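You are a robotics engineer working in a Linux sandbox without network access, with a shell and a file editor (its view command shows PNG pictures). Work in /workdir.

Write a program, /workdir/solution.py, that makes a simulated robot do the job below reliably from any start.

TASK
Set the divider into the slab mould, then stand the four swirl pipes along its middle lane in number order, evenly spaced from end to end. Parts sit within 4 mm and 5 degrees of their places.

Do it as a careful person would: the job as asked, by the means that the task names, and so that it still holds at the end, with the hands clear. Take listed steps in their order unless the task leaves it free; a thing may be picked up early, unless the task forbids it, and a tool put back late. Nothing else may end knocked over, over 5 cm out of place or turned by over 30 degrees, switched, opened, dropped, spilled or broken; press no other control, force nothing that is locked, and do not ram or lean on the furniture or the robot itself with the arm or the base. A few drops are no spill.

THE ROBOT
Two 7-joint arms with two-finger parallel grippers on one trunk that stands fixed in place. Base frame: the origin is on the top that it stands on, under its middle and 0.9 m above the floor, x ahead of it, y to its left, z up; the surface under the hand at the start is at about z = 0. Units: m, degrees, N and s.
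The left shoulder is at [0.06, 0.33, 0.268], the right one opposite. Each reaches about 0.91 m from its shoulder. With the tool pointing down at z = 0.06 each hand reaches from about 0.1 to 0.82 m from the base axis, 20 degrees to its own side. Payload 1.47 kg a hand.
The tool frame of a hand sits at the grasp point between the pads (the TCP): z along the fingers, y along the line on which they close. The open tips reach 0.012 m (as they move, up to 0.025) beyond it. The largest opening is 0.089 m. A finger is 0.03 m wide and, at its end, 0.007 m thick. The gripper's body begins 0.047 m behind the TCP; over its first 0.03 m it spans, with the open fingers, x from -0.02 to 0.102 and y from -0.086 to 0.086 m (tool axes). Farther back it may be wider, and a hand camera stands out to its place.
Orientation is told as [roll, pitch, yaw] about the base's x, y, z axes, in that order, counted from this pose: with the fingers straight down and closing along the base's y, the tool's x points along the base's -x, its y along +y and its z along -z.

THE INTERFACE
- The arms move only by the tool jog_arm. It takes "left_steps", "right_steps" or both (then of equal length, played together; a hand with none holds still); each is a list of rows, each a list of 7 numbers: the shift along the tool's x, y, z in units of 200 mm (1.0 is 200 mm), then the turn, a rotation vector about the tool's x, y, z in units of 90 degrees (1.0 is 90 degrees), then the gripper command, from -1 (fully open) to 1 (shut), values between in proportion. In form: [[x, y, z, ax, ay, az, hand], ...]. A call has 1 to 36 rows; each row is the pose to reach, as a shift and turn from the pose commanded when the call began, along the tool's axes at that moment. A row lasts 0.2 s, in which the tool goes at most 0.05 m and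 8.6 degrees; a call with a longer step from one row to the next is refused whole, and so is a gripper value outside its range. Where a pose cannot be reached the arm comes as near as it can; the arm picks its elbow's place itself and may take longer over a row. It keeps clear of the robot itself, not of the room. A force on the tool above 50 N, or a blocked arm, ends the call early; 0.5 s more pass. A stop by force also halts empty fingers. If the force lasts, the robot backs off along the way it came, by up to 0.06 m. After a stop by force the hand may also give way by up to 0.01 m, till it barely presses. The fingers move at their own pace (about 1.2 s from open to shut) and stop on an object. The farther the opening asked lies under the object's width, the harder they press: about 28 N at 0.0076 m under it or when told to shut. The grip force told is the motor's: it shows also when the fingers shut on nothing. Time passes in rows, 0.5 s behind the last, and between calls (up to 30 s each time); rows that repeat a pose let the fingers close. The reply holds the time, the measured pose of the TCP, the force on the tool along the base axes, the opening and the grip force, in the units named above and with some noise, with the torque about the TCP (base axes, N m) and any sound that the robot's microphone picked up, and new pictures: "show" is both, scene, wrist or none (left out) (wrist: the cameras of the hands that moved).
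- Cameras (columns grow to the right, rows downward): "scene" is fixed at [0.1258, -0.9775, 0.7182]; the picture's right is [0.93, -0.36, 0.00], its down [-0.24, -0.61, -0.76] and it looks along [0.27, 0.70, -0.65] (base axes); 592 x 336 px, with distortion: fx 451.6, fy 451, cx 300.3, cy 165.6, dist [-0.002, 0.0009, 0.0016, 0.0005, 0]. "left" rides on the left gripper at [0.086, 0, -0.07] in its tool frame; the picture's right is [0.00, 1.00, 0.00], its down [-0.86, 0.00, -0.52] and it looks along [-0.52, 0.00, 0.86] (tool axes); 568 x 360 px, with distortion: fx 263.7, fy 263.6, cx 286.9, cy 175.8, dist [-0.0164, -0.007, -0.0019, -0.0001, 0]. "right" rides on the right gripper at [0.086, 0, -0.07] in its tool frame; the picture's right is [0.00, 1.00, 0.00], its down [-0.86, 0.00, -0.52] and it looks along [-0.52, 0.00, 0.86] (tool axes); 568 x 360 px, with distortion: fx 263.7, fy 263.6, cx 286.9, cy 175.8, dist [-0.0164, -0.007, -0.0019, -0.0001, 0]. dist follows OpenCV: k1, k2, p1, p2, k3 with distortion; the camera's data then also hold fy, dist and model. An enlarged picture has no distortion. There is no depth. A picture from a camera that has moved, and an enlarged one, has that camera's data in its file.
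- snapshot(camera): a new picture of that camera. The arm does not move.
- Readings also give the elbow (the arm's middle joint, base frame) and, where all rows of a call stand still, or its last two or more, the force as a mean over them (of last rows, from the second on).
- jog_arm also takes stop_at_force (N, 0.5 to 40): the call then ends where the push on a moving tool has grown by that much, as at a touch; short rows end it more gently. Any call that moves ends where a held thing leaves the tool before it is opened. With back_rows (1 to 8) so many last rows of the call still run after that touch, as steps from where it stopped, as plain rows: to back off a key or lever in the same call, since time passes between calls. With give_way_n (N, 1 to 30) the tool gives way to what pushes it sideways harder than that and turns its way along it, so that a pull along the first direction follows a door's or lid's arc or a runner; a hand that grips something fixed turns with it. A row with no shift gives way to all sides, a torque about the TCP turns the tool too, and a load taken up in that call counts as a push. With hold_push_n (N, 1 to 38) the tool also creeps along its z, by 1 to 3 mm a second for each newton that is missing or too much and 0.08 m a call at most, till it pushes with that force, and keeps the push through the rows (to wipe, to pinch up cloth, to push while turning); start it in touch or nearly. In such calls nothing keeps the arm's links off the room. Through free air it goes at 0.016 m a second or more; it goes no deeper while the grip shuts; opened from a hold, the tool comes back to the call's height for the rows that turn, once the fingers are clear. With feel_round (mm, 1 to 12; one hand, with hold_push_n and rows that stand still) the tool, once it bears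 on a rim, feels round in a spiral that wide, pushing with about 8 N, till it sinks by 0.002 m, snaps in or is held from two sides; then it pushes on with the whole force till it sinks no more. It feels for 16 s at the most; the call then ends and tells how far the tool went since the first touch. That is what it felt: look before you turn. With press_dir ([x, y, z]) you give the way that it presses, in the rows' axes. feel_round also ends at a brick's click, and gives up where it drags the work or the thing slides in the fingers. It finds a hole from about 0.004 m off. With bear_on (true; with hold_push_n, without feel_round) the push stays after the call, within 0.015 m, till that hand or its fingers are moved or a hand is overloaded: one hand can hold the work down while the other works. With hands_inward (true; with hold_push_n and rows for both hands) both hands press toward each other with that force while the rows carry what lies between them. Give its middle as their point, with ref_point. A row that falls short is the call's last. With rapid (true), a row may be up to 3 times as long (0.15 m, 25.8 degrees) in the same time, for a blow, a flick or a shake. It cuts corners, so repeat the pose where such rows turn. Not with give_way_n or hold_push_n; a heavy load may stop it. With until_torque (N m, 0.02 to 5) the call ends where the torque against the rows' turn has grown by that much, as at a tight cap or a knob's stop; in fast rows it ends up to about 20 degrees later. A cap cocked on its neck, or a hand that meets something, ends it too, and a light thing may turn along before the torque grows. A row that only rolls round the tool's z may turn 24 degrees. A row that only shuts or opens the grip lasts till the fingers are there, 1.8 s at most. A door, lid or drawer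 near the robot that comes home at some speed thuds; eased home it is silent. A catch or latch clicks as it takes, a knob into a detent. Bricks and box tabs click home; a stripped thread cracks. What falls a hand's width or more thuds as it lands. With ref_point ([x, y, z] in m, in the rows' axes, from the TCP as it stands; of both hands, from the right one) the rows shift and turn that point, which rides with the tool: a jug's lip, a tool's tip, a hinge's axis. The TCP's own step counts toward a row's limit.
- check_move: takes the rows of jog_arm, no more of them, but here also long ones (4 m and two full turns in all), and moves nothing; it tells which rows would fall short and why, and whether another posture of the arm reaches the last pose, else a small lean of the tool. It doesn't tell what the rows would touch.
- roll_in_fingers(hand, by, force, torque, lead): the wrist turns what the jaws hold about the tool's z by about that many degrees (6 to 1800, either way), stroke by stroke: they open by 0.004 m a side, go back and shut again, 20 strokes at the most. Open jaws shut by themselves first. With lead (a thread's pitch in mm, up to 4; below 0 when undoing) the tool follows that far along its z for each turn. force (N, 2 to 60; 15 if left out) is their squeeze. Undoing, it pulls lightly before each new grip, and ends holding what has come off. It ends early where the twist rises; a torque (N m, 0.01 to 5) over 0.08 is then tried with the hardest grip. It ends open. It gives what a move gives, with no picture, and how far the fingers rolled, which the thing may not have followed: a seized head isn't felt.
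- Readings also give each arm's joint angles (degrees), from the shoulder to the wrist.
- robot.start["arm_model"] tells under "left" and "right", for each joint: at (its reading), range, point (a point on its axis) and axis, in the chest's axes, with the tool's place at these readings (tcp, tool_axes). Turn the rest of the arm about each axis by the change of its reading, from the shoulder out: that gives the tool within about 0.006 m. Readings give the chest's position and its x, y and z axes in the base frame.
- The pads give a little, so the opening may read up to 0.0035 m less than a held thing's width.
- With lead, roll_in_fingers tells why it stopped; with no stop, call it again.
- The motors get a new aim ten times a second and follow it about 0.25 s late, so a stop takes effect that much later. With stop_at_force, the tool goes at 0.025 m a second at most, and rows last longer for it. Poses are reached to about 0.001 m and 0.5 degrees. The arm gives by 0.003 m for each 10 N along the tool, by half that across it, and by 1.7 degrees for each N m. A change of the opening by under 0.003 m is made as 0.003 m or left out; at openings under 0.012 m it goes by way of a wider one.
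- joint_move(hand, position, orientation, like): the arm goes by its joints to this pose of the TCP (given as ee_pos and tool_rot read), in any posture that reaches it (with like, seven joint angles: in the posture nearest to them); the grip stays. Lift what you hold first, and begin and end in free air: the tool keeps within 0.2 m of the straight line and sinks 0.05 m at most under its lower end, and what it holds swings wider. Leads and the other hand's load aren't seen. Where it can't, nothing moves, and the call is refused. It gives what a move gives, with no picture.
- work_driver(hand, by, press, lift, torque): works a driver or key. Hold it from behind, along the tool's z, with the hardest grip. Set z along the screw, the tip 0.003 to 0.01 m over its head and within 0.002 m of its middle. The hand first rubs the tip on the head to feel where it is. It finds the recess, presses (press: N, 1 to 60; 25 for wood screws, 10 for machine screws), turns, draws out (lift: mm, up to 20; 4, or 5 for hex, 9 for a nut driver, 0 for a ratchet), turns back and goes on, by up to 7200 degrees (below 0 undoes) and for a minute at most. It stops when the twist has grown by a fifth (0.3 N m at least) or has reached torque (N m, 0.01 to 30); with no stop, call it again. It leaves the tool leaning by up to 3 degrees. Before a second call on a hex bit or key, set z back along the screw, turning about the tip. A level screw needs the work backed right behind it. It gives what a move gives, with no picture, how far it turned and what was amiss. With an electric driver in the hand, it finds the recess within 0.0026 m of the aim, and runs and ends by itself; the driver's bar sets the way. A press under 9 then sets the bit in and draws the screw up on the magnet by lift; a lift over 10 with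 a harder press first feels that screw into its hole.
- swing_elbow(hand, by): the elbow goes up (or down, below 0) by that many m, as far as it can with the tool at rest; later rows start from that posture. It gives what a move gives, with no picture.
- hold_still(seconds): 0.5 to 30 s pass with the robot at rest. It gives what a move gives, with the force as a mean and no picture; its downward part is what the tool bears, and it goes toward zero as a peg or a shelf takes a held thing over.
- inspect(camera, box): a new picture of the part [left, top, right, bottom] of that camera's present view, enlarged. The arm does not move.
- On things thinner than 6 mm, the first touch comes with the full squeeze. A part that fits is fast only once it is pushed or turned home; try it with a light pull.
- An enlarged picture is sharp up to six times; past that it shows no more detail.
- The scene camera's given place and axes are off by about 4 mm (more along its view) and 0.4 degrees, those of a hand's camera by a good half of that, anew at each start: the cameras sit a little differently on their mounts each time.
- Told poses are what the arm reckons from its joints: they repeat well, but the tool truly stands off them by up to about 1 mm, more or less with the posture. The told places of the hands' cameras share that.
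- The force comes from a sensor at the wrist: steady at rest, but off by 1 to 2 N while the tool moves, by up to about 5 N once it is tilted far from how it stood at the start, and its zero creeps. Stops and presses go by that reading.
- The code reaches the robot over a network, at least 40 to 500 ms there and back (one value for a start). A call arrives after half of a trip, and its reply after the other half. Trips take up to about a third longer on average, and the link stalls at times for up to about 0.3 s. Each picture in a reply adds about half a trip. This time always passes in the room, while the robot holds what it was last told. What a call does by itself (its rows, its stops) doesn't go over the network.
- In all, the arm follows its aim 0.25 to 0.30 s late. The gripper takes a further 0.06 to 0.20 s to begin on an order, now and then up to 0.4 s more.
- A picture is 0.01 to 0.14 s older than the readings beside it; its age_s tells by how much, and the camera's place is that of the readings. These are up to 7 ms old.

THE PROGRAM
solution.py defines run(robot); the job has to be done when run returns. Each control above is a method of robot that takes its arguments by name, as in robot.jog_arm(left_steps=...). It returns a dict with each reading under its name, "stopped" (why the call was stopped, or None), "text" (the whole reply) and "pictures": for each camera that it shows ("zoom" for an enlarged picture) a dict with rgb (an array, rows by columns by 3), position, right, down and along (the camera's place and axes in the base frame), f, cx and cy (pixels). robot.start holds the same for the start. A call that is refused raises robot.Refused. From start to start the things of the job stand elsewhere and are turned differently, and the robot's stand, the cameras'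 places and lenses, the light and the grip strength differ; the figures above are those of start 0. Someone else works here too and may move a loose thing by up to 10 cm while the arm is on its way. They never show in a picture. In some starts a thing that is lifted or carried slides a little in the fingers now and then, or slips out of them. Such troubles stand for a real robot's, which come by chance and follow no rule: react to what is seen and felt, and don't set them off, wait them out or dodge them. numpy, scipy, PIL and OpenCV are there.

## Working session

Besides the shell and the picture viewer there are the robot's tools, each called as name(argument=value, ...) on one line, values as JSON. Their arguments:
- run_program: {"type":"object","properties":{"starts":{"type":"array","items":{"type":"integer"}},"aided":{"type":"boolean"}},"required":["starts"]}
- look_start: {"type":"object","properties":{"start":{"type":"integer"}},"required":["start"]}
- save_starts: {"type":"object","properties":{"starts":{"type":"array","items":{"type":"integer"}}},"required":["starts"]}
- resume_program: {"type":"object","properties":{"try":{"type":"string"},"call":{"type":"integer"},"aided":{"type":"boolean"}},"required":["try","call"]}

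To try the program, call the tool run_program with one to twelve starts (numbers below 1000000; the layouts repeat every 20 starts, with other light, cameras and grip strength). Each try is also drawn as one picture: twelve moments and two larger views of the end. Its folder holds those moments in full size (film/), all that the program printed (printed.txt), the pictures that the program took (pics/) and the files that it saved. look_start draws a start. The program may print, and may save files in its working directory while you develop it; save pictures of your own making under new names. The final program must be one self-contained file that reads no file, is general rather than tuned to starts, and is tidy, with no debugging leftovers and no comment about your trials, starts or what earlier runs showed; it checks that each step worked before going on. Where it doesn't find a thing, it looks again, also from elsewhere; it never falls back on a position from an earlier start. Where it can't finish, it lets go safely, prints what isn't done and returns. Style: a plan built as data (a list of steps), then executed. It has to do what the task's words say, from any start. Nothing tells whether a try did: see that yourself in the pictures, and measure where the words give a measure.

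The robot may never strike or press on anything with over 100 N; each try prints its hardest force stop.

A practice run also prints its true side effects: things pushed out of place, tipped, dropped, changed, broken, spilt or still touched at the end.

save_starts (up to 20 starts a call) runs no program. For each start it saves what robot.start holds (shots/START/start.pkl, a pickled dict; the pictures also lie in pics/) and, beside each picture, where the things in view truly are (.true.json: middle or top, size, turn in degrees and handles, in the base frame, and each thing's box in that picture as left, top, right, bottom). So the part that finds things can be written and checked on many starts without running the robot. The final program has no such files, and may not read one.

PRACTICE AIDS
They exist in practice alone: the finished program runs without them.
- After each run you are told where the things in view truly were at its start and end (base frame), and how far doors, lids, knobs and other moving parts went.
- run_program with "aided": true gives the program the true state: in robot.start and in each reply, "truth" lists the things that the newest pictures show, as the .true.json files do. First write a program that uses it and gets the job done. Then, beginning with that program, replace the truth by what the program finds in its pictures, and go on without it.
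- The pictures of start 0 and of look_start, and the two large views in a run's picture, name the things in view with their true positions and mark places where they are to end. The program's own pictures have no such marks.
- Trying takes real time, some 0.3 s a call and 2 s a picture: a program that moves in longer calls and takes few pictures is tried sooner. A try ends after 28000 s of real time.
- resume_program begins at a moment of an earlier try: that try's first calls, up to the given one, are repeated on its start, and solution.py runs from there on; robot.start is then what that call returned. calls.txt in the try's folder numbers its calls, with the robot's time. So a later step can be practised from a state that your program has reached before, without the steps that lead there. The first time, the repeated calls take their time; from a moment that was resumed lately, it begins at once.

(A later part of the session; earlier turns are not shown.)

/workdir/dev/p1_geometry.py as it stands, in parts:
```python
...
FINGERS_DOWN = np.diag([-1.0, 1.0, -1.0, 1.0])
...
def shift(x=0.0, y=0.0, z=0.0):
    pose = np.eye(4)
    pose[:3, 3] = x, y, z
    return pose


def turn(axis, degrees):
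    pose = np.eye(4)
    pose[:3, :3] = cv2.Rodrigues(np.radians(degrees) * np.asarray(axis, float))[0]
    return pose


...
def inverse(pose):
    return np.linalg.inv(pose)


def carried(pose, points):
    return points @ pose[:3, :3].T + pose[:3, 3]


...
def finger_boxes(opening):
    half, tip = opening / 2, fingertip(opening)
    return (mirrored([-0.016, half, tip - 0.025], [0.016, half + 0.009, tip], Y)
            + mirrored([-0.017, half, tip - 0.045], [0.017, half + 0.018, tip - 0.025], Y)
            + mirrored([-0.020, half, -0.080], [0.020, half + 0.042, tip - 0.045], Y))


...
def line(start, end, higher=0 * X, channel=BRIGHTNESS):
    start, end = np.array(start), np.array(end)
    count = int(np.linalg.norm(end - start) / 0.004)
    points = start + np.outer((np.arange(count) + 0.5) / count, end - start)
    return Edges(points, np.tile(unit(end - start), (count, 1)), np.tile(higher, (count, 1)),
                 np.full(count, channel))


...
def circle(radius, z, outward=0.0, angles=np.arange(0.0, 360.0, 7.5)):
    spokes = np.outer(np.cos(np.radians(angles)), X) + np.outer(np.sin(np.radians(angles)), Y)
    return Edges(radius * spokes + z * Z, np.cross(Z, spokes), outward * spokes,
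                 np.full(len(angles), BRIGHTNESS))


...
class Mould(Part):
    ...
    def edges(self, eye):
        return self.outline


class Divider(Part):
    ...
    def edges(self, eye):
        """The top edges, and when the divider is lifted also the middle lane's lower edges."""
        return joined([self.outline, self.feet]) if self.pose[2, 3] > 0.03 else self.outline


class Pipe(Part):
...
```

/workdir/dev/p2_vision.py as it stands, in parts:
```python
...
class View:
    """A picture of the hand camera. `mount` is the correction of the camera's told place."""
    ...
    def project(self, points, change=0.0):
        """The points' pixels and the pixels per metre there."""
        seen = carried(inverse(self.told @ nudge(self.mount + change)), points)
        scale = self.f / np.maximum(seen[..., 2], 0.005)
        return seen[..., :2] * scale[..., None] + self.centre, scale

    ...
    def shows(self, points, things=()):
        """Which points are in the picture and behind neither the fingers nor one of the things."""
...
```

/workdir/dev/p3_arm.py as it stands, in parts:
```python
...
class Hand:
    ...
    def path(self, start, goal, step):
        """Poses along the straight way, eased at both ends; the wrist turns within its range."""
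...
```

```bash
cd /workdir; ls; ls dev runs; cat dev/p1_geometry.py
```

```text
dev
pics
runs
shots
solution.py
start0
tab.py
dev:
aided.py
collect.py
geo.py
m1.py
mont.py
motion.py
p1_geometry.py
p2_vision.py
p3_arm.py
rec.py

runs:
002_start1
003_start0
004_start0
005_start0
006_start1
006_start10
006_start11
006_start12
006_start2
006_start3
006_start4
006_start5
006_start6
006_start7
006_start8
006_start9
007_start13
007_start14
007_start15
007_start16
007_start17
007_start18
007_start19
007_start2
007_start20
007_start21
007_start22
007_start4
008_start11
008_start19
008_start2
008_start6
008_start8
008_start9
"""Set the divider into the slab mould and stand the four swirl pipes along its middle lane.

The right hand does the work and its camera does the looking. Every part is found by fitting
its edges to the pictures. Lengths are in metres, angles in degrees, poses are 4 x 4 matrices.
"""
import itertools
from collections import namedtuple

import cv2
import numpy as np
from scipy.ndimage import maximum_filter
from scipy.optimize import linear_sum_assignment
from scipy.spatial.transform import Rotation

# The parts. Each has its origin under its middle, x along its length and z up.
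MOULD_INSIDE = (0.1275, 0.0915)         # half length and half width within the liner
MOULD_LINER = (0.1295, 0.0935)
MOULD_OUTSIDE = (0.1405, 0.1045)
MOULD_FLOOR, MOULD_WOOD, MOULD_RIM = 0.011, 0.0725, 0.077
SHEET = 0.003                           # thickness of the divider's walls and end plates
LANE = (0.1225, 0.0255)                 # half length and half width of the middle lane
PLATE_HALF_WIDTH, PLATE_HEIGHT, WALL_HEIGHT = 0.089, 0.100, 0.0845
PIPE_RADIUS, PIPE_BORE, PIPE_LENGTH = 0.021, 0.018, 0.110

# The hand.
FULL_OPENING = 0.089
CAMERA_AT = np.array([0.086, 0.0, -0.07])
CAMERA_LOOKS = np.array([-0.515, 0.0, 0.857])
FINGERS_DOWN = np.diag([-1.0, 1.0, -1.0, 1.0])

X, Y, Z = np.eye(3)


# ---------------------------------------------------------------- geometry

def shift(x=0.0, y=0.0, z=0.0):
    pose = np.eye(4)
    pose[:3, 3] = x, y, z
    return pose


def turn(axis, degrees):
    pose = np.eye(4)
    pose[:3, :3] = cv2.Rodrigues(np.radians(degrees) * np.asarray(axis, float))[0]
    return pose


def nudge(change):
    """The pose given by a shift and a rotation vector in radians."""
    pose = shift(*change[:3])
    pose[:3, :3] = cv2.Rodrigues(np.asarray(change[3:], float))[0]
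    return pose


def inverse(pose):
    return np.linalg.inv(pose)


def carried(pose, points):
    return points @ pose[:3, :3].T + pose[:3, 3]


def unit(vectors):
    return vectors / np.maximum(np.linalg.norm(vectors, axis=-1, keepdims=True), 1e-12)


def wrapped(degrees, about=0.0):
    return (degrees - about + 180.0) % 360.0 - 180.0 + about


def heading(pose):
    """How far a roughly upright pose is turned about the vertical."""
    return np.degrees(np.arctan2(pose[1, 0] - pose[0, 1], pose[0, 0] + pose[1, 1]))


def lean(pose):
    return np.degrees(np.arccos(np.clip(pose[2, 2], -1.0, 1.0)))


def apart(first, second):
    """The distance and the angle between two poses."""
    change = inverse(first) @ second
    return np.linalg.norm(change[:3, 3]), np.degrees(Rotation.from_matrix(change[:3, :3]).magnitude())


def tool_pose(position, yaw, pitch=0.0):
    """Fingers down at a heading; a positive pitch brings the camera's view toward the vertical."""
    return shift(*position) @ turn(Z, yaw) @ turn(Y, pitch) @ FINGERS_DOWN


def boxes_hide(boxes, eye, points):
    """Which points lie behind one of the boxes (low corner, high corner), seen from the eye."""
    rays = np.where(np.abs(points - eye) < 1e-9, 1e-9, points - eye)
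    hidden = np.zeros(len(points), bool)
    for low, high in boxes:
        near, far = (low + 0.0003 - eye) / rays, (high - 0.0003 - eye) / rays
        enters, leaves = np.minimum(near, far).max(1), np.maximum(near, far).min(1)
        hidden |= (enters < leaves) & (enters < 1.0) & (leaves > 0.0)
    return hidden


def mirrored(low, high, axis):
    """A box and its mirror image along an axis."""
    low, high, flip = np.array(low), np.array(high), 1.0 - 2.0 * axis
    return [(low, high), (np.minimum(low * flip, high * flip), np.maximum(low * flip, high * flip))]


def fingertip(opening):
    """How far the fingertips reach beyond the grasp point."""
    return 0.025 - 0.013 * (opening / FULL_OPENING) ** 2


def finger_boxes(opening):
    half, tip = opening / 2, fingertip(opening)
    return (mirrored([-0.016, half, tip - 0.025], [0.016, half + 0.009, tip], Y)
            + mirrored([-0.017, half, tip - 0.045], [0.017, half + 0.018, tip - 0.025], Y)
            + mirrored([-0.020, half, -0.080], [0.020, half + 0.042, tip - 0.045], Y))


# ---------------------------------------------------------------- the parts

BRIGHTNESS, BLUE, WOOD = range(3)
CHANNELS = np.array([[1 / 3, 1 / 3, 1 / 3], [0.0, 0.0, 1.0], [1.0, 0.0, -1.0]], np.float32)

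# Points on edges, the edges' directions, the side on which the channel is higher (zero: either).
Edges = namedtuple("Edges", "points tangents higher channel")


def joined(pieces):
    return Edges(*map(np.concatenate, zip(*pieces)))


def line(start, end, higher=0 * X, channel=BRIGHTNESS):
    start, end = np.array(start), np.array(end)
    count = int(np.linalg.norm(end - start) / 0.004)
    points = start + np.outer((np.arange(count) + 0.5) / count, end - start)
    return Edges(points, np.tile(unit(end - start), (count, 1)), np.tile(higher, (count, 1)),
                 np.full(count, channel))


def rectangle(half, z, outward, channel):
    """The sides of a level rectangle, short of its corners."""
    a, b = half
    return joined([side for s in (-1, 1) for side in (
        line([0.008 - a, s * b, z], [a - 0.008, s * b, z], outward * s * Y, channel),
        line([s * a, 0.008 - b, z], [s * a, b - 0.008, z], outward * s * X, channel))])


def circle(radius, z, outward=0.0, angles=np.arange(0.0, 360.0, 7.5)):
    spokes = np.outer(np.cos(np.radians(angles)), X) + np.outer(np.sin(np.radians(angles)), Y)
    return Edges(radius * spokes + z * Z, np.cross(Z, spokes), outward * spokes,
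                 np.full(len(angles), BRIGHTNESS))


class Part:
    """A thing at a pose; the subclasses give its shape in its own frame."""
    boxes = []

    def __init__(self, pose):
        self.pose = pose

    @property
    def middle(self):
        return carried(self.pose, self.height / 2 * Z)

    def hides(self, eye, points):
        back = inverse(self.pose)
        return boxes_hide(self.boxes, carried(back, eye), carried(back, points))

    def cloud(self):
        """Points that fill the part, for keeping clear of it."""
        grids = [np.meshgrid(*(np.linspace(a, b, int((b - a) / 0.008) + 2) for a, b in zip(*box)))
                 for box in self.boxes]
        return carried(self.pose, np.vstack([np.reshape(grid, (3, -1)).T for grid in grids]))


class Mould(Part):
    height, reach = MOULD_RIM, 0.175
    boxes = (mirrored([MOULD_INSIDE[0], -MOULD_OUTSIDE[1], 0], [*MOULD_OUTSIDE, MOULD_WOOD], X)
             + mirrored([-MOULD_OUTSIDE[0], MOULD_INSIDE[1], 0], [*MOULD_OUTSIDE, MOULD_WOOD], Y))
    outline = joined([rectangle(MOULD_INSIDE, MOULD_RIM, 1, BRIGHTNESS),
                      rectangle(MOULD_LINER, MOULD_RIM, -1, BLUE),
                      rectangle(MOULD_OUTSIDE, MOULD_WOOD, -1, WOOD)])

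    def edges(self, eye):
        return self.outline


class Divider(Part):
    height, reach = PLATE_HEIGHT, 0.155
    boxes = (mirrored([LANE[0], -PLATE_HALF_WIDTH, 0], [LANE[0] + SHEET, PLATE_HALF_WIDTH, PLATE_HEIGHT], X)
             + mirrored([-LANE[0], LANE[1], 0], [LANE[0], LANE[1] + SHEET, WALL_HEIGHT], Y))
    outline = joined([edge for s in (-1, 1) for out, side in ((0.0, s), (SHEET, -s)) for edge in (
        line([s * (LANE[0] + out), -0.085, PLATE_HEIGHT], [s * (LANE[0] + out), 0.085, PLATE_HEIGHT], side * X),
        line([-0.116, s * (LANE[1] + out), WALL_HEIGHT], [0.116, s * (LANE[1] + out), WALL_HEIGHT], side * Y))])
    feet = joined([edge for s in (-1, 1) for edge in (
        line([s * LANE[0], -0.022, 0], [s * LANE[0], 0.022, 0]),
        line([-0.116, s * LANE[1], 0], [0.116, s * LANE[1], 0]))])

    def edges(self, eye):
        """The top edges, and when the divider is lifted also the middle lane's lower edges."""
        return joined([self.outline, self.feet]) if self.pose[2, 3] > 0.03 else self.outline


class Pipe(Part):
    height, reach = PIPE_LENGTH, 0.06
    outline = joined([circle(PIPE_RADIUS, PIPE_LENGTH), circle(PIPE_BORE, PIPE_LENGTH)])
    number = None

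    def edges(self, eye):
        """The two flanks, and at each end the whole rim or the arc that faces the eye."""
        facing = np.degrees(np.arctan2(eye[1], eye[0]))
        spread = np.degrees(np.arccos(PIPE_RADIUS / max(np.hypot(*eye[:2]), PIPE_RADIUS)))
        pieces = []
        if spread > 30:
            for foot in circle(PIPE_RADIUS, 0.0, angles=[facing - spread, facing + spread]).points:
                pieces.append(line(foot + 0.004 * Z, foot + (PIPE_LENGTH - 0.004) * Z))
        for z, in_view in ((0.0, eye[2] < 0.0), (PIPE_LENGTH, eye[2] > PIPE_LENGTH)):
            if in_view:
                pieces += [circle(PIPE_RADIUS, z), circle(PIPE_BORE, z)]
            elif spread > 30:
                pieces.append(circle(PIPE_RADIUS, z, angles=facing + np.arange(7.5 - spread, spread, 7.5)))
        return joined(pieces)

    def hides(self, eye, points):
        back = inverse(self.pose)
        eye, rays = carried(back, eye), (points - eye) @ back[:3, :3].T + 1e-9
        ends = np.sort((np.array([0.0005, PIPE_LENGTH - 0.0005]) - eye[2]) / rays[:, 2:], axis=1)
        first, last = np.maximum(ends[:, 0], 0.0), np.minimum(ends[:, 1], 1.0)
        nearest = np.clip(-(rays[:, :2] @ eye[:2]) / (rays[:, :2] ** 2).sum(1), first, last)
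        miss = np.linalg.norm(eye[:2] + nearest[:, None] * rays[:, :2], axis=1)
        return (first < last) & (miss < PIPE_RADIUS - 0.0005)

    def cloud(self):
        rings = [circle(PIPE_RADIUS, z, angles=np.arange(0, 360, 15)).points
                 for z in np.linspace(0, PIPE_LENGTH, 14)]
        return carried(self.pose, np.vstack(rings))
```

```bash
cd /workdir; cat dev/p2_vision.py
```

```text
# ---------------------------------------------------------------- seeing

class View:
    """A picture of the hand camera. `mount` is the correction of the camera's told place."""

    def __init__(self, picture, tool, opening, mount):
        self.tool, self.opening, self.mount = tool, opening, mount
        self.told = shift(*picture["position"])
        self.told[:3, :3] = Rotation.from_matrix(
            np.column_stack([picture["right"], picture["down"], picture["along"]])).as_matrix()
        self.f = picture["f"]
        self.centre = np.array([picture["cx"], picture["cy"]]) - 0.5
        self.size = np.array(picture["rgb"].shape[1::-1])
        light = np.log(cv2.GaussianBlur(picture["rgb"].astype(np.float32), (0, 0), 0.9) + 12.0)
        self.channels = np.ascontiguousarray(light @ CHANNELS.T)

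    @property
    def eye(self):
        return carried(self.told, self.mount[:3])

    def project(self, points, change=0.0):
        """The points' pixels and the pixels per metre there."""
        seen = carried(inverse(self.told @ nudge(self.mount + change)), points)
        scale = self.f / np.maximum(seen[..., 2], 0.005)
        return seen[..., :2] * scale[..., None] + self.centre, scale

    def sample(self, pixels):
        pixels = np.clip(pixels, -10, 2000).astype(np.float32)
        return cv2.remap(self.channels, pixels, None, cv2.INTER_LINEAR, borderMode=cv2.BORDER_REPLICATE)

    def shows(self, points, things=()):
        """Which points are in the picture and behind neither the fingers nor one of the things."""
        pixels = self.project(points)[0]
        shown = ((pixels > 3) & (pixels < self.size - 4)).all(1)
        back = inverse(self.tool)
        fingers = [(low - 0.001, high + 0.002) for low, high in finger_boxes(self.opening)]
        shown[shown] = ~boxes_hide(fingers, carried(back, self.eye), carried(back, points[shown]))
        for thing in things:
            shown[shown] = ~thing.hides(self.eye, points[shown])
        return shown


Match = namedtuple("Match", "view points normals pixels found")
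EDGE_CONTRAST = 0.008


def match_edges(part, view, reach, others):
    """Looks across each visible edge of the part, up to `reach` away, for that edge in the picture."""
    edges = part.edges(carried(inverse(part.pose), view.eye))
    shown = view.shows(carried(part.pose, edges.points), [part, *others])
    if shown.sum() < 3:
        return None
    points, tangents, higher, channel = (field[shown] for field in edges)
    pixels, scale = view.project(carried(part.pose, points))
    along = unit(view.project(carried(part.pose, points + 1e-4 * tangents))[0] - pixels)
    normals = along[:, ::-1] * [-1, 1]
    sense = np.sign(((view.project(carried(part.pose, points + 1e-4 * higher))[0] - pixels) * normals).sum(1))

    steps = np.linspace(-1.0, 1.0, 41)
    span = np.maximum(reach * scale, 2.5)
    probes = pixels[:, None] + (span[:, None] * steps)[..., None] * normals[:, None]
    slope = sum(side * view.sample(probes + side * normals[:, None] + aside * along[:, None])
                for side in (-1, 1) for aside in (-2, 0, 2)) / 6
    rows = np.arange(len(points))
    slope = slope[rows, :, channel]
    slope = np.where(sense[:, None] == 0, np.abs(slope), slope * sense[:, None])
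    before, here, after = slope[:, :-2], slope[:, 1:-1], slope[:, 2:]
    peaks = (here >= before) & (here > after) & (here > EDGE_CONTRAST)
    best = (peaks * np.sqrt(np.abs(here)) * np.exp(-steps[1:-1] ** 2)).argmax(1)
    before, here, after = before[rows, best], here[rows, best], after[rows, best]
    between = np.clip((after - before) / np.maximum(2 * (2 * here - before - after), 1e-9), -0.5, 0.5)
    offsets = span * (steps[best + 1] + between * (steps[1] - steps[0]))
    return Match(view, points, normals, pixels + offsets[:, None] * normals, peaks[rows, best])


def misses(match, pose, change=0.0):
    """How far, in metres, the edges at this pose lie from the matched ones, and the size of a pixel."""
    pixels, scale = match.view.project(carried(pose, match.points), change)
    return ((pixels - match.pixels) * match.normals).sum(1) / scale, 1 / scale


def freedom(shifts, turns):
    return np.r_[shifts, np.radians(turns)]


ON_A_SURFACE = freedom([0.02, 0.02, 0.0003], [0.05, 0.05, 10])
MOUNT_PLAY = freedom([0.0015] * 3, [0.2] * 3)


def fit(part, views, others=(), play=ON_A_SURFACE, frame=None, reach=0.008):
    """Moves the part until its edges lie on those in the views, and returns the share that do.

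    `play` says how far it may plausibly shift and turn about the axes of `frame` (else its own).
    """
    frame = part.pose if frame is None else frame
    within, change = inverse(frame) @ part.pose, np.zeros(6)
    for span in np.geomspace(reach, 0.0012, 5):
        matches = [m for m in (match_edges(part, view, span, others) for view in views) if m]
        if not matches:
            return 0.0
        change = solve(lambda c: [misses(m, frame @ nudge(c) @ within) for m in matches],
                       matches, change, play, span)
        part.pose = frame @ nudge(change) @ within
    miss, pixel = np.hstack([misses(m, part.pose) for m in matches])
    agree = np.hstack([m.found for m in matches]) & (np.abs(miss) < np.maximum(0.0005, 0.8 * pixel))
    return agree.sum() / max(len(agree), 30)


def solve(errors, matches, values, play, span):
    """Robust Gauss-Newton steps; a picture counts as no more than a dozen independent readings."""
    trust = np.hstack([m.found * min(1.0, 12 / len(m.found)) for m in matches]) / 0.0003 ** 2
    for _ in range(3):
        miss, pixel = np.hstack(errors(values))
        slopes = np.column_stack([(np.hstack(errors(values + step))[0] - miss) / 1e-5
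                                  for step in 1e-5 * np.eye(len(values))])
        weights = trust / (1 + (miss / np.maximum(span / 2, 0.7 * pixel)) ** 2) ** 2
        values = values - np.linalg.solve((slopes.T * weights) @ slopes + np.diag(play ** -2.0),
                                          slopes.T @ (weights * miss) + values / play ** 2)
    return values


def calibrate(sightings, mount, things):
    """Corrects the camera's mount so that all views of each part agree: (part, views) pairs."""
    play = np.hstack([MOUNT_PLAY] + [ON_A_SURFACE] * len(sightings))
    values = np.r_[mount, np.zeros(6 * len(sightings))]
    frames = [part.pose for part, _ in sightings]
    for span in (0.006, 0.004, 0.003, 0.002, 0.0012):
        pairs = [(k, match_edges(part, view, span, [t for t in things if t is not part]))
                 for k, (part, views) in enumerate(sightings) for view in views]
        pairs = [(k, m) for k, m in pairs if m]
        values = solve(lambda v: [misses(m, frames[k] @ nudge(v[6 * k + 6:6 * k + 12]), v[:6] - mount)
                                  for k, m in pairs], [m for _, m in pairs], values, play, span)
        mount[:] = values[:6]
        for k, (part, _) in enumerate(sightings):
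            part.pose = frames[k] @ nudge(values[6 * k + 6:6 * k + 12])


def edge_map(views, xs, ys, z, things=()):
    """The edges that the views agree on at one height, as complex numbers of doubled direction."""
    grid = np.stack([*np.meshgrid(xs, ys), np.full((len(ys), len(xs)), z)], -1)
    total, count = 0j, 0.0
    for view in views:
        shown = view.shows(grid.reshape(-1, 3), things).reshape(grid.shape[:2])
        down, across = np.gradient(view.sample(view.project(grid)[0])[..., BRIGHTNESS])
        slope = across + 1j * down
        total = total + shown * slope ** 2 / (np.abs(slope) ** 2 + 0.04 ** 2)
        count = count + shown
    both = (total / np.maximum(count, min(len(views), 2))).astype(np.complex64)
    both = both.view(np.float32).reshape(*both.shape, 2)
    return cv2.GaussianBlur(both, (0, 0), 0.8) - cv2.GaussianBlur(both, (0, 0), 5.0)


def likely_poses(outline, floor, yaws, views, area, count, things=()):
    """Slides a level outline over the area (left, right, low, high) and lists where it fits best."""
    cell = 0.002
    xs, ys = np.arange(area[0], area[1], cell), np.arange(area[2], area[3], cell)
    heights = np.round(outline.points[:, 2], 4)
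    maps = {z: edge_map(views, xs, ys, floor + z, things) for z in set(heights)}
    half = int(np.hypot(*outline.points[:, :2].T).max() / cell) + 2
    scores = np.zeros((len(yaws), len(ys), len(xs)), np.float32)
    for score, yaw in zip(scores, yaws):
        cells = np.round(carried(turn(Z, yaw), outline.points) / cell).astype(int) + half
        doubled = -(carried(turn(Z, yaw), outline.tangents) @ [1, 1j, 0]) ** 2
        for z, (k, component) in itertools.product(maps, enumerate((doubled.real, doubled.imag))):
            kernel = np.zeros((2 * half + 1,) * 2, np.float32)
            np.add.at(kernel, (cells[heights == z, 1], cells[heights == z, 0]), component[heights == z])
            score += cv2.filter2D(np.ascontiguousarray(maps[z][..., k]), -1, kernel,
                                  borderType=cv2.BORDER_CONSTANT)
    best = scores.max(0)
    rows, columns = np.nonzero((best == maximum_filter(best, 11)) & (best > 0))
    return [shift(xs[columns[k]], ys[rows[k]], floor) @ turn(Z, yaws[scores[:, rows[k], columns[k]].argmax()])
            for k in np.argsort(-best[rows, columns])[:count]]
```

```bash
cd /workdir; cat dev/p3_arm.py dev/collect.py dev/rec.py; cat dev/aided.py
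```

```text
# ---------------------------------------------------------------- the hand

class Setback(Exception):
    """A step did not work out as it should; it may be tried again."""


class Dropped(Setback):
    """The thing that was carried has left the fingers."""


class Hand:
    """Moves one hand to poses in the base frame, and takes pictures with its camera."""
    MID_YAW = 150.0                     # the heading in the middle of the wrist's range

    def __init__(self, robot, side):
        self.robot, self.side = robot, side
        self.command = -1.0
        self.holding = False
        self.mount = np.zeros(6)
        self.lens = robot.start["pictures"][side]
        self.note(robot.start)

    def note(self, reply):
        self.pose = shift(*reply[self.side + "_ee_pos"])
        self.pose[:3, :3] = Rotation.from_euler("xyz", reply[self.side + "_tool_rot"], degrees=True).as_matrix()
        self.pose = self.pose @ FINGERS_DOWN
        self.opening = reply[self.side + "_grip_width"]
        self.torque = np.array(reply[self.side + "_torque"])
        self.elbow = np.array(reply[self.side + "_elbow"])
        if self.holding and (self.opening < 0.03 or "left the tool" in (reply["stopped"] or "")):
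            self.holding = False
            raise Dropped("it slipped out of the fingers")
        return reply["stopped"]

    @property
    def position(self):
        return self.pose[:3, 3]

    @property
    def yaw(self):
        return wrapped(heading(self.pose @ FINGERS_DOWN), self.MID_YAW)

    def path(self, start, goal, step):
        """Poses along the straight way, eased at both ends; the wrist turns within its range."""
        yaws = [wrapped(heading(pose @ FINGERS_DOWN), self.MID_YAW) for pose in (start, goal)]
        tilts = [(turn(Z, -yaw) @ pose)[:3, :3] for yaw, pose in zip(yaws, (start, goal))]
        tilting = Rotation.from_matrix(tilts[0].T @ tilts[1]).as_rotvec(degrees=True)
        way = goal[:3, 3] - start[:3, 3]
        rows = max(np.linalg.norm(way) / step, (abs(yaws[1] - yaws[0]) + np.linalg.norm(tilting)) / 8.0)
        speeds = np.r_[0.5, np.ones(int(rows)), 0.5] if rows > 1 else np.ones(1)
        poses = []
        for share in np.cumsum(speeds) / speeds.sum():
            pose = shift(*(start[:3, 3] + share * way)) @ turn(Z, yaws[0] + share * (yaws[1] - yaws[0]))
            pose[:3, :3] = pose[:3, :3] @ tilts[0] @ turn(tilting, share)[:3, :3]
            poses.append(pose)
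        return poses

    def rows(self, poses, start):
        changes = [inverse(start) @ pose for pose in poses]
        return {self.side + "_steps": [
            [*map(float, c[:3, 3] / 0.2), *map(float, Rotation.from_matrix(c[:3, :3]).as_rotvec() / (np.pi / 2)),
             self.command] for c in changes]}

    def play(self, poses, **options):
        """Runs through the poses and returns why the arm stopped early, if it did."""
        start = self.pose
        for first in range(0, len(poses), 20):
            stopped = self.note(self.robot.jog_arm(**self.rows(poses[first:first + 20], start), **options))
            if stopped:
                return stopped
            start = self.pose
        return None

    def move(self, goal, step=0.035):
        """Goes to a pose through free air."""
        stopped = self.play(self.path(self.pose, goal, step))
        if stopped:
            raise Setback(stopped)

    def settle(self, goal):
        """Goes to a pose and corrects what is left over."""
        for _ in range(3):
            self.move(goal)
            distance, angle = apart(self.pose, goal)
            if distance < 0.0006 and angle < 0.4:
                return
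        if distance > 0.003 or angle > 2.0:
            raise Setback("the arm does not reach its pose")

    def feel(self, goal, force):
        """Goes slowly toward a pose; True if it touched something on the way."""
        return self.play(self.path(self.pose, goal, 0.02), stop_at_force=force) is not None

    def set_opening(self, opening):
        self.holding = False
        command = float(np.clip(1 - 2 * opening / FULL_OPENING, -1, 1))
        if command != self.command:
            self.command = command
            self.play([self.pose] * 2)

    def look(self, around=None):
        """A picture of the whole view, or one enlarged to the given points."""
        size = np.array(self.lens["rgb"].shape[1::-1])
        middle, half = size / 2, size / 2
        if around is not None:
            seen = carried(inverse(self.pose), around) - CAMERA_AT
            depth = np.maximum(seen @ CAMERA_LOOKS, 0.005)
            pixels = (np.column_stack([seen @ Y, seen @ np.cross(CAMERA_LOOKS, Y)]) / depth[:, None]
                      * self.lens["f"] + [self.lens["cx"], self.lens["cy"]])
            low, high = np.clip(pixels.min(0) - 8, 0, size), np.clip(pixels.max(0) + 8, 0, size)
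            half = size / 2 * max(((high - low) / size).max(), 0.2)
            middle = np.clip((low + high) / 2, half, size - half)
        box = [int(round(edge)) for edge in np.r_[middle - half, middle + half]]
        picture = self.robot.inspect(camera=self.side, box=box)["pictures"]["zoom"]
        return View(picture, self.pose, self.opening, self.mount)


def viewpoint(eye, yaw, pitch=0.0):
    """The tool pose that has the camera at `eye`."""
    return tool_pose(eye, yaw, pitch) @ shift(*-CAMERA_AT)


def run(robot):
    left, hand = Hand(robot, "left"), Hand(robot, "right")
    left.MID_YAW = 0
    left.move(tool_pose([0.35, 0.25, 0.40], 0))
    T = robot.start['truth']
    D = np.array([t for t in T if t['name'] == 'mould divider'][0]['centre']); M = np.array([t for t in T if t['name'] == 'slab mould'][0]['centre'])
    P = [np.array(t['centre']) for t in T if t['name'] == 'swirl pipe']
    def go(p):
        hand.move(p); print(np.round(apart(hand.pose, p), 4), hand.elbow[2], end='; ')
    for eye in ([0.40, -0.60, 0.46], [0.48, -0.36, 0.46]):
        go(viewpoint(eye, 90, 22)); hand.look()
    for yaw in (90, 180, 270):
        d = carried(turn(Z, yaw), X)
        go(viewpoint([*(M - 0.07 * d)[:2], 0.34], yaw, 12)); hand.look(Mould(shift(*M[:2]) @ turn(Z, 90)).cloud())
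    for yaw in (270, 180, 90):
        d = carried(turn(Z, yaw), X)
        go(viewpoint([*(D - 0.07 * d)[:2], 0.34], yaw, 12)); hand.look(Divider(shift(*D[:2]) @ turn(Z, 90)).cloud())
    C = np.mean(P, 0)
    for yaw in (0, 90, 180, 270):
        d = carried(turn(Z, yaw), X)
        go(viewpoint([*(C - 0.20 * d)[:2], 0.29], yaw, 0)); hand.look()
        for p in P: hand.look(Pipe(shift(*p[:2])).cloud())


class _Rec:
    def __init__(s, robot):
        s._r = robot; s.start = robot.start; s.Refused = robot.Refused; s.log = []
    def __getattr__(s, name):
        def call(**k):
            r = getattr(s._r, name)(**k); s.log.append((name, k, r)); return r
        return call
_run = run
def run(robot):
    import pickle, traceback
    rec = _Rec(robot)
    try:
        _run(rec)
    except Exception:
        traceback.print_exc(); print(traceback.format_exc()[-900:])
    pickle.dump((robot.start, rec.log), open('log.pkl', 'wb'))
import numpy as np, pickle, json
from scipy.spatial.transform import Rotation as Rot
R0=np.diag([-1.,1.,-1.])
def rot_of(rpy): return Rot.from_euler('xyz',rpy,degrees=True).as_matrix()@R0
def rpy_of(R): return Rot.from_matrix(R@R0.T).as_euler('xyz',degrees=True)
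class Arm:
    def __init__(s,robot,side='right'):
        s.r=robot; s.side=side; s.last=robot.start
        s.p=np.array(robot.start[side+'_ee_pos']); s.R=rot_of(robot.start[side+'_tool_rot']); s.g=-1
    def rows(s,p,R,g,step=0.04,ang=7.5):
        d=s.R.T@(np.array(p)-s.p); rv=Rot.from_matrix(s.R.T@R).as_rotvec(degrees=True)
        n=int(max(1,np.ceil(np.linalg.norm(d)/step),np.ceil(np.linalg.norm(rv)/ang)))
        return [list(map(float,np.r_[d*k/n/0.2,rv*k/n/90,g])) for k in range(1,n+1)]
    def move(s,p,rpy=None,g=None,step=0.04,hold=0,**kw):
        R=s.R if rpy is None else rot_of(rpy)
        g=s.g if g is None else g
        rows=s.rows(p,R,g,step)
        rows+= [rows[-1]]*hold
        r=s.r.jog_arm(**{s.side+'_steps':rows},**kw)
        s.g=g; s.last=r
        if r['stopped']:
            if 'as much as' not in r['stopped'] and 'left the' not in r['stopped']: print('STOP',r['stopped'])
            s.p=np.array(r[s.side+'_ee_pos']); s.R=rot_of(r[s.side+'_tool_rot'])
        else: s.p=np.array(p,float); s.R=R
        return r
def grip(w): return float(np.clip(1-2*w/0.089,-1,1))
def run(robot):
    a=Arm(robot)
    class Lost(Exception): pass
    def see(name,near,tag):
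        r=robot.snapshot(camera='right')
        c=[t for t in r['truth'] if t['name']==name]
        if not c: print(tag,'not seen'); return None
        t=min(c,key=lambda t:np.linalg.norm(np.array(t['centre'])-near))
        d=np.array(t['centre'])-near
        if np.abs(d).max()>0.0022 or t['tilt']>1: print(tag,'off',np.round(d*1000),'tilt',t['tilt'],'yaw',t['yaw'])
        return np.array(t['centre'])
    def mv(*x,**k):
        p0=a.p.copy()
        r=a.move(*x,**k)
        if r['stopped'] and 'left the tool' in r['stopped']:
            print('LOST from',p0,'to',x[0],'at',r['right_ee_pos'],r['text'].split('chest axes')[-1][190:]); robot.hold_still(seconds=3); raise Lost
        return r
    T=robot.start['truth']
    D=np.array([t for t in T if t['name']=='mould divider'][0]['centre']); M=np.array([t for t in T if t['name']=='slab mould'][0]['centre'])
    P=[np.array(t['centre']) for t in T if t['name']=='swirl pipe']
    for n in range(3):
      try:
        for z in (0.22,0.14,0.14):
            mv([D[0],D[1],z],[0,0,90],g=-1,hold=2); D=see('mould divider',D,'div hover %.2f'%z)
        mv([D[0],D[1],0.072],hold=2,stop_at_force=6)
        mv(a.p,g=1,hold=3)
        mv([D[0],D[1],0.202],hold=1,step=0.01); see('mould divider',a.p-[0,0,.022],'div lift')
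        mv([M[0],M[1],0.202],hold=2,step=0.02); d=see('mould divider',a.p-[0,0,.022],'div carry')
        M=see('slab mould',M,'mould'); o=d-a.p
        mv([M[0]-o[0],M[1]-o[1],0.159],hold=2,step=0.02); see('mould divider',a.p+o,'div low')
        r=mv([a.p[0],a.p[1],0.072],stop_at_force=5,step=0.02)
        mv(a.p,g=-1,hold=3)
        mv([M[0],M[1],0.25]); see('mould divider',[M[0],M[1],.061],'div end'); break
      except Lost: pass
    for k,p in enumerate(P):
      for n in range(3):
        try:
            for z in (0.25,0.14,0.14):
                mv([p[0],p[1],z],[0,0,90],g=grip(0.052),hold=1); p=see('swirl pipe',p,'pipe%d hover %.2f'%(k,z))
                if p is None or p[2]<0.04: return
            r=mv([p[0],p[1],0.112],stop_at_force=4,hold=1)
            if r['stopped']: print('touch',k,r['right_ee_pos'])
            mv(a.p,g=1,hold=2)
            mv([p[0],p[1],0.255],step=0.01,hold=1); see('swirl pipe',a.p-[0,0,.057],'pipe%d lift'%k)
            y=M[1]+(1.5-k)*0.06125
            mv([M[0],y,0.255],[0,0,90],step=0.02,hold=2); see('swirl pipe',a.p-[0,0,.057],'pipe%d carry'%k)
            mv([M[0],y,0.215],step=0.03,hold=2)
            r=mv([M[0],y,0.112],stop_at_force=4)
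            mv(a.p,g=grip(0.055),hold=3)
            mv([M[0],y,0.25],step=0.03); see('swirl pipe',[M[0],y,.066],'pipe%d end'%k); break
        except Lost: pass
```

```bash
cd /workdir; mkdir -p tmp; cat > dev/load.py <<'EOF'
import pickle, numpy as np, sys, os
here=os.path.dirname(__file__)
src=''.join(open(os.path.join(here,f)).read()+'\n' for f in sorted(os.listdir(here)) if f.startswith('p') and f[1].isdigit())
exec(compile(src,'core','exec'))
open('/tmp/core.py','w').write(src)
def pose_of(r,side='right'):
    p=shift(*r[side+'_ee_pos']); p[:3,:3]=Rotation.from_euler('xyz',r[side+'_tool_rot'],degrees=True).as_matrix(); return p@FINGERS_DOWN
def load(path):
    start,log=pickle.load(open(path+'/log.pkl','rb'))
    mount=np.zeros(6); out=[]; last=start
    for name,k,r in log:
        if 'right_ee_pos' in r: last=r
        if name=='inspect':
            v=View(r['pictures']['zoom'],pose_of(last),last['right_grip_width'],mount); v.rgb=r['pictures']['zoom']['rgb']; v.truth=r.get('truth'); out.append(v)
    return start,out,mount
def tr(start,name): return [t for t in start['truth'] if t['name']==name]
def draw(view,parts,others=(),scale=1,fingers=False):
    im=cv2.resize(view.rgb,None,fx=scale,fy=scale,interpolation=cv2.INTER_CUBIC).copy()
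    for part in parts:
        e=part.edges(carried(inverse(part.pose),view.eye)); P=carried(part.pose,e.points)
        sh=view.shows(P,[*parts,*others]); px=view.project(P)[0]
        for p,s in zip(px,sh):
            if s: cv2.circle(im,tuple(np.round((p+0.5)*scale-0.5).astype(int)),1,(255,0,0),-1)
    if fingers:
        for lo,hi in finger_boxes(view.opening):
            c=np.array(list(itertools.product(*zip(lo,hi)))); px=view.project(carried(view.tool,c))[0]*scale
            for i in range(8):
                for j in range(i):
                    if bin(i^j).count('1')==1: cv2.line(im,tuple(np.clip(px[i],-5000,5000).astype(int)),tuple(np.clip(px[j],-5000,5000).astype(int)),(0,255,0),1)
    return im
def sheet(ims,cols,path,scale=1):
    from PIL import Image
    h=max(i.shape[0] for i in ims); w=max(i.shape[1] for i in ims); rows=-(-len(ims)//cols)
    S=np.zeros((rows*h,cols*w,3),np.uint8)
    for k,i in enumerate(ims): S[k//cols*h:k//cols*h+i.shape[0],k%cols*w:k%cols*w+i.shape[1]]=i
    if scale!=1: S=cv2.resize(S,None,fx=scale,fy=scale,interpolation=cv2.INTER_AREA)
    Image.fromarray(S).save(path)
EOF
cat > dev/t1.py <<'EOF'
from load import *
s,V,m=load('runs/008_start'+sys.argv[1])
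print(len(V),V[0].rgb.shape,V[3].rgb.shape)
for t in s['truth']: print(t['name'],t['centre'],t['yaw'])
M=tr(s,'slab mould')[0];D=tr(s,'mould divider')[0]
parts=[Mould(shift(*M['centre'][:2])@turn(Z,M['yaw'])),Divider(shift(*D['centre'][:2])@turn(Z,D['yaw']))]+[Pipe(shift(*p['centre'][:2])) for p in tr(s,'swirl pipe')]
sheet([draw(v,[],fingers=(k==0)) for k,v in enumerate(V[:9])],3,'tmp/a.png')
EOF
python3 dev/t1.py 2
```

```text
28 (357, 568, 3) (357, 568, 3)
mould divider [0.472, -0.565, 0.05] -90.0
swirl pipe [0.419, -0.369, 0.055] -112.0
swirl pipe [0.487, -0.362, 0.055] -93.0
swirl pipe [0.55, -0.246, 0.055] -114.0
swirl pipe [0.619, -0.388, 0.055] -81.0Traceback (most recent call last):
  File "/workdir/dev/t1.py", line 4, in <module>
    for t in s['truth']: print(t['name'],t['centre'],t['yaw'])
                                                     ~^^^^^^^
KeyError: 'yaw'
```

View /workdir/tmp/a.png

```text
The path /workdir/tmp/a.png does not exist. Please provide a valid path.
```

```bash
cd /workdir; sed -i "s/^for t in s\['truth'\]: print.*/for t in s['truth'][:8]: print(t)/" dev/t1.py; python3 dev/t1.py 2
```

```text
28 (357, 568, 3) (357, 568, 3)
{'name': 'mould divider', 'centre': [0.472, -0.565, 0.05], 'size': [0.251, 0.178, 0.1], 'yaw': -90.0, 'tilt': 0, 'foot_top_z': [0.0, 0.1]}
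{'name': 'swirl pipe', 'centre': [0.419, -0.369, 0.055], 'size': [0.042, 0.041, 0.11], 'yaw': -112.0, 'tilt': 0, 'foot_top_z': [0.0, 0.11]}
{'name': 'swirl pipe', 'centre': [0.487, -0.362, 0.055], 'size': [0.042, 0.041, 0.11], 'yaw': -93.0, 'tilt': 0, 'foot_top_z': [0.0, 0.11]}
{'name': 'swirl pipe', 'centre': [0.55, -0.246, 0.055], 'size': [0.042, 0.041, 0.11], 'yaw': -114.0, 'tilt': 0, 'foot_top_z': [0.0, 0.11]}
{'name': 'swirl pipe', 'centre': [0.619, -0.388, 0.055], 'size': [0.042, 0.041, 0.11], 'yaw': -81.0, 'tilt': 0, 'foot_top_z': [0.0, 0.11]}
{'name': 'spray head', 'centre': [0.215, -0.165, 0.149], 'handles': [[0.215, -0.165, 0.156]], 'moves': 'slides', 'axis': [0.0, 0.0, -1.0], 'now': -0.0, 'shut_open': [0.0, 0.007]}
{'name': 'silicone spatula', 'centre': [0.383, 0.092, 0.108], 'size': [0.32, 0.056, 0.015], 'yaw': 130.0, 'tilt': 42, 'foot_top_z': [-0.002, 0.218]}
{'name': 'lye jug', 'centre': [0.41, -0.228, 0.068], 'size': [0.186, 0.132, 0.135], 'yaw': 110.0, 'tilt': 0, 'foot_top_z': [0.0, 0.135], 'handles': [[0.44, -0.311, 0.081]]}
```

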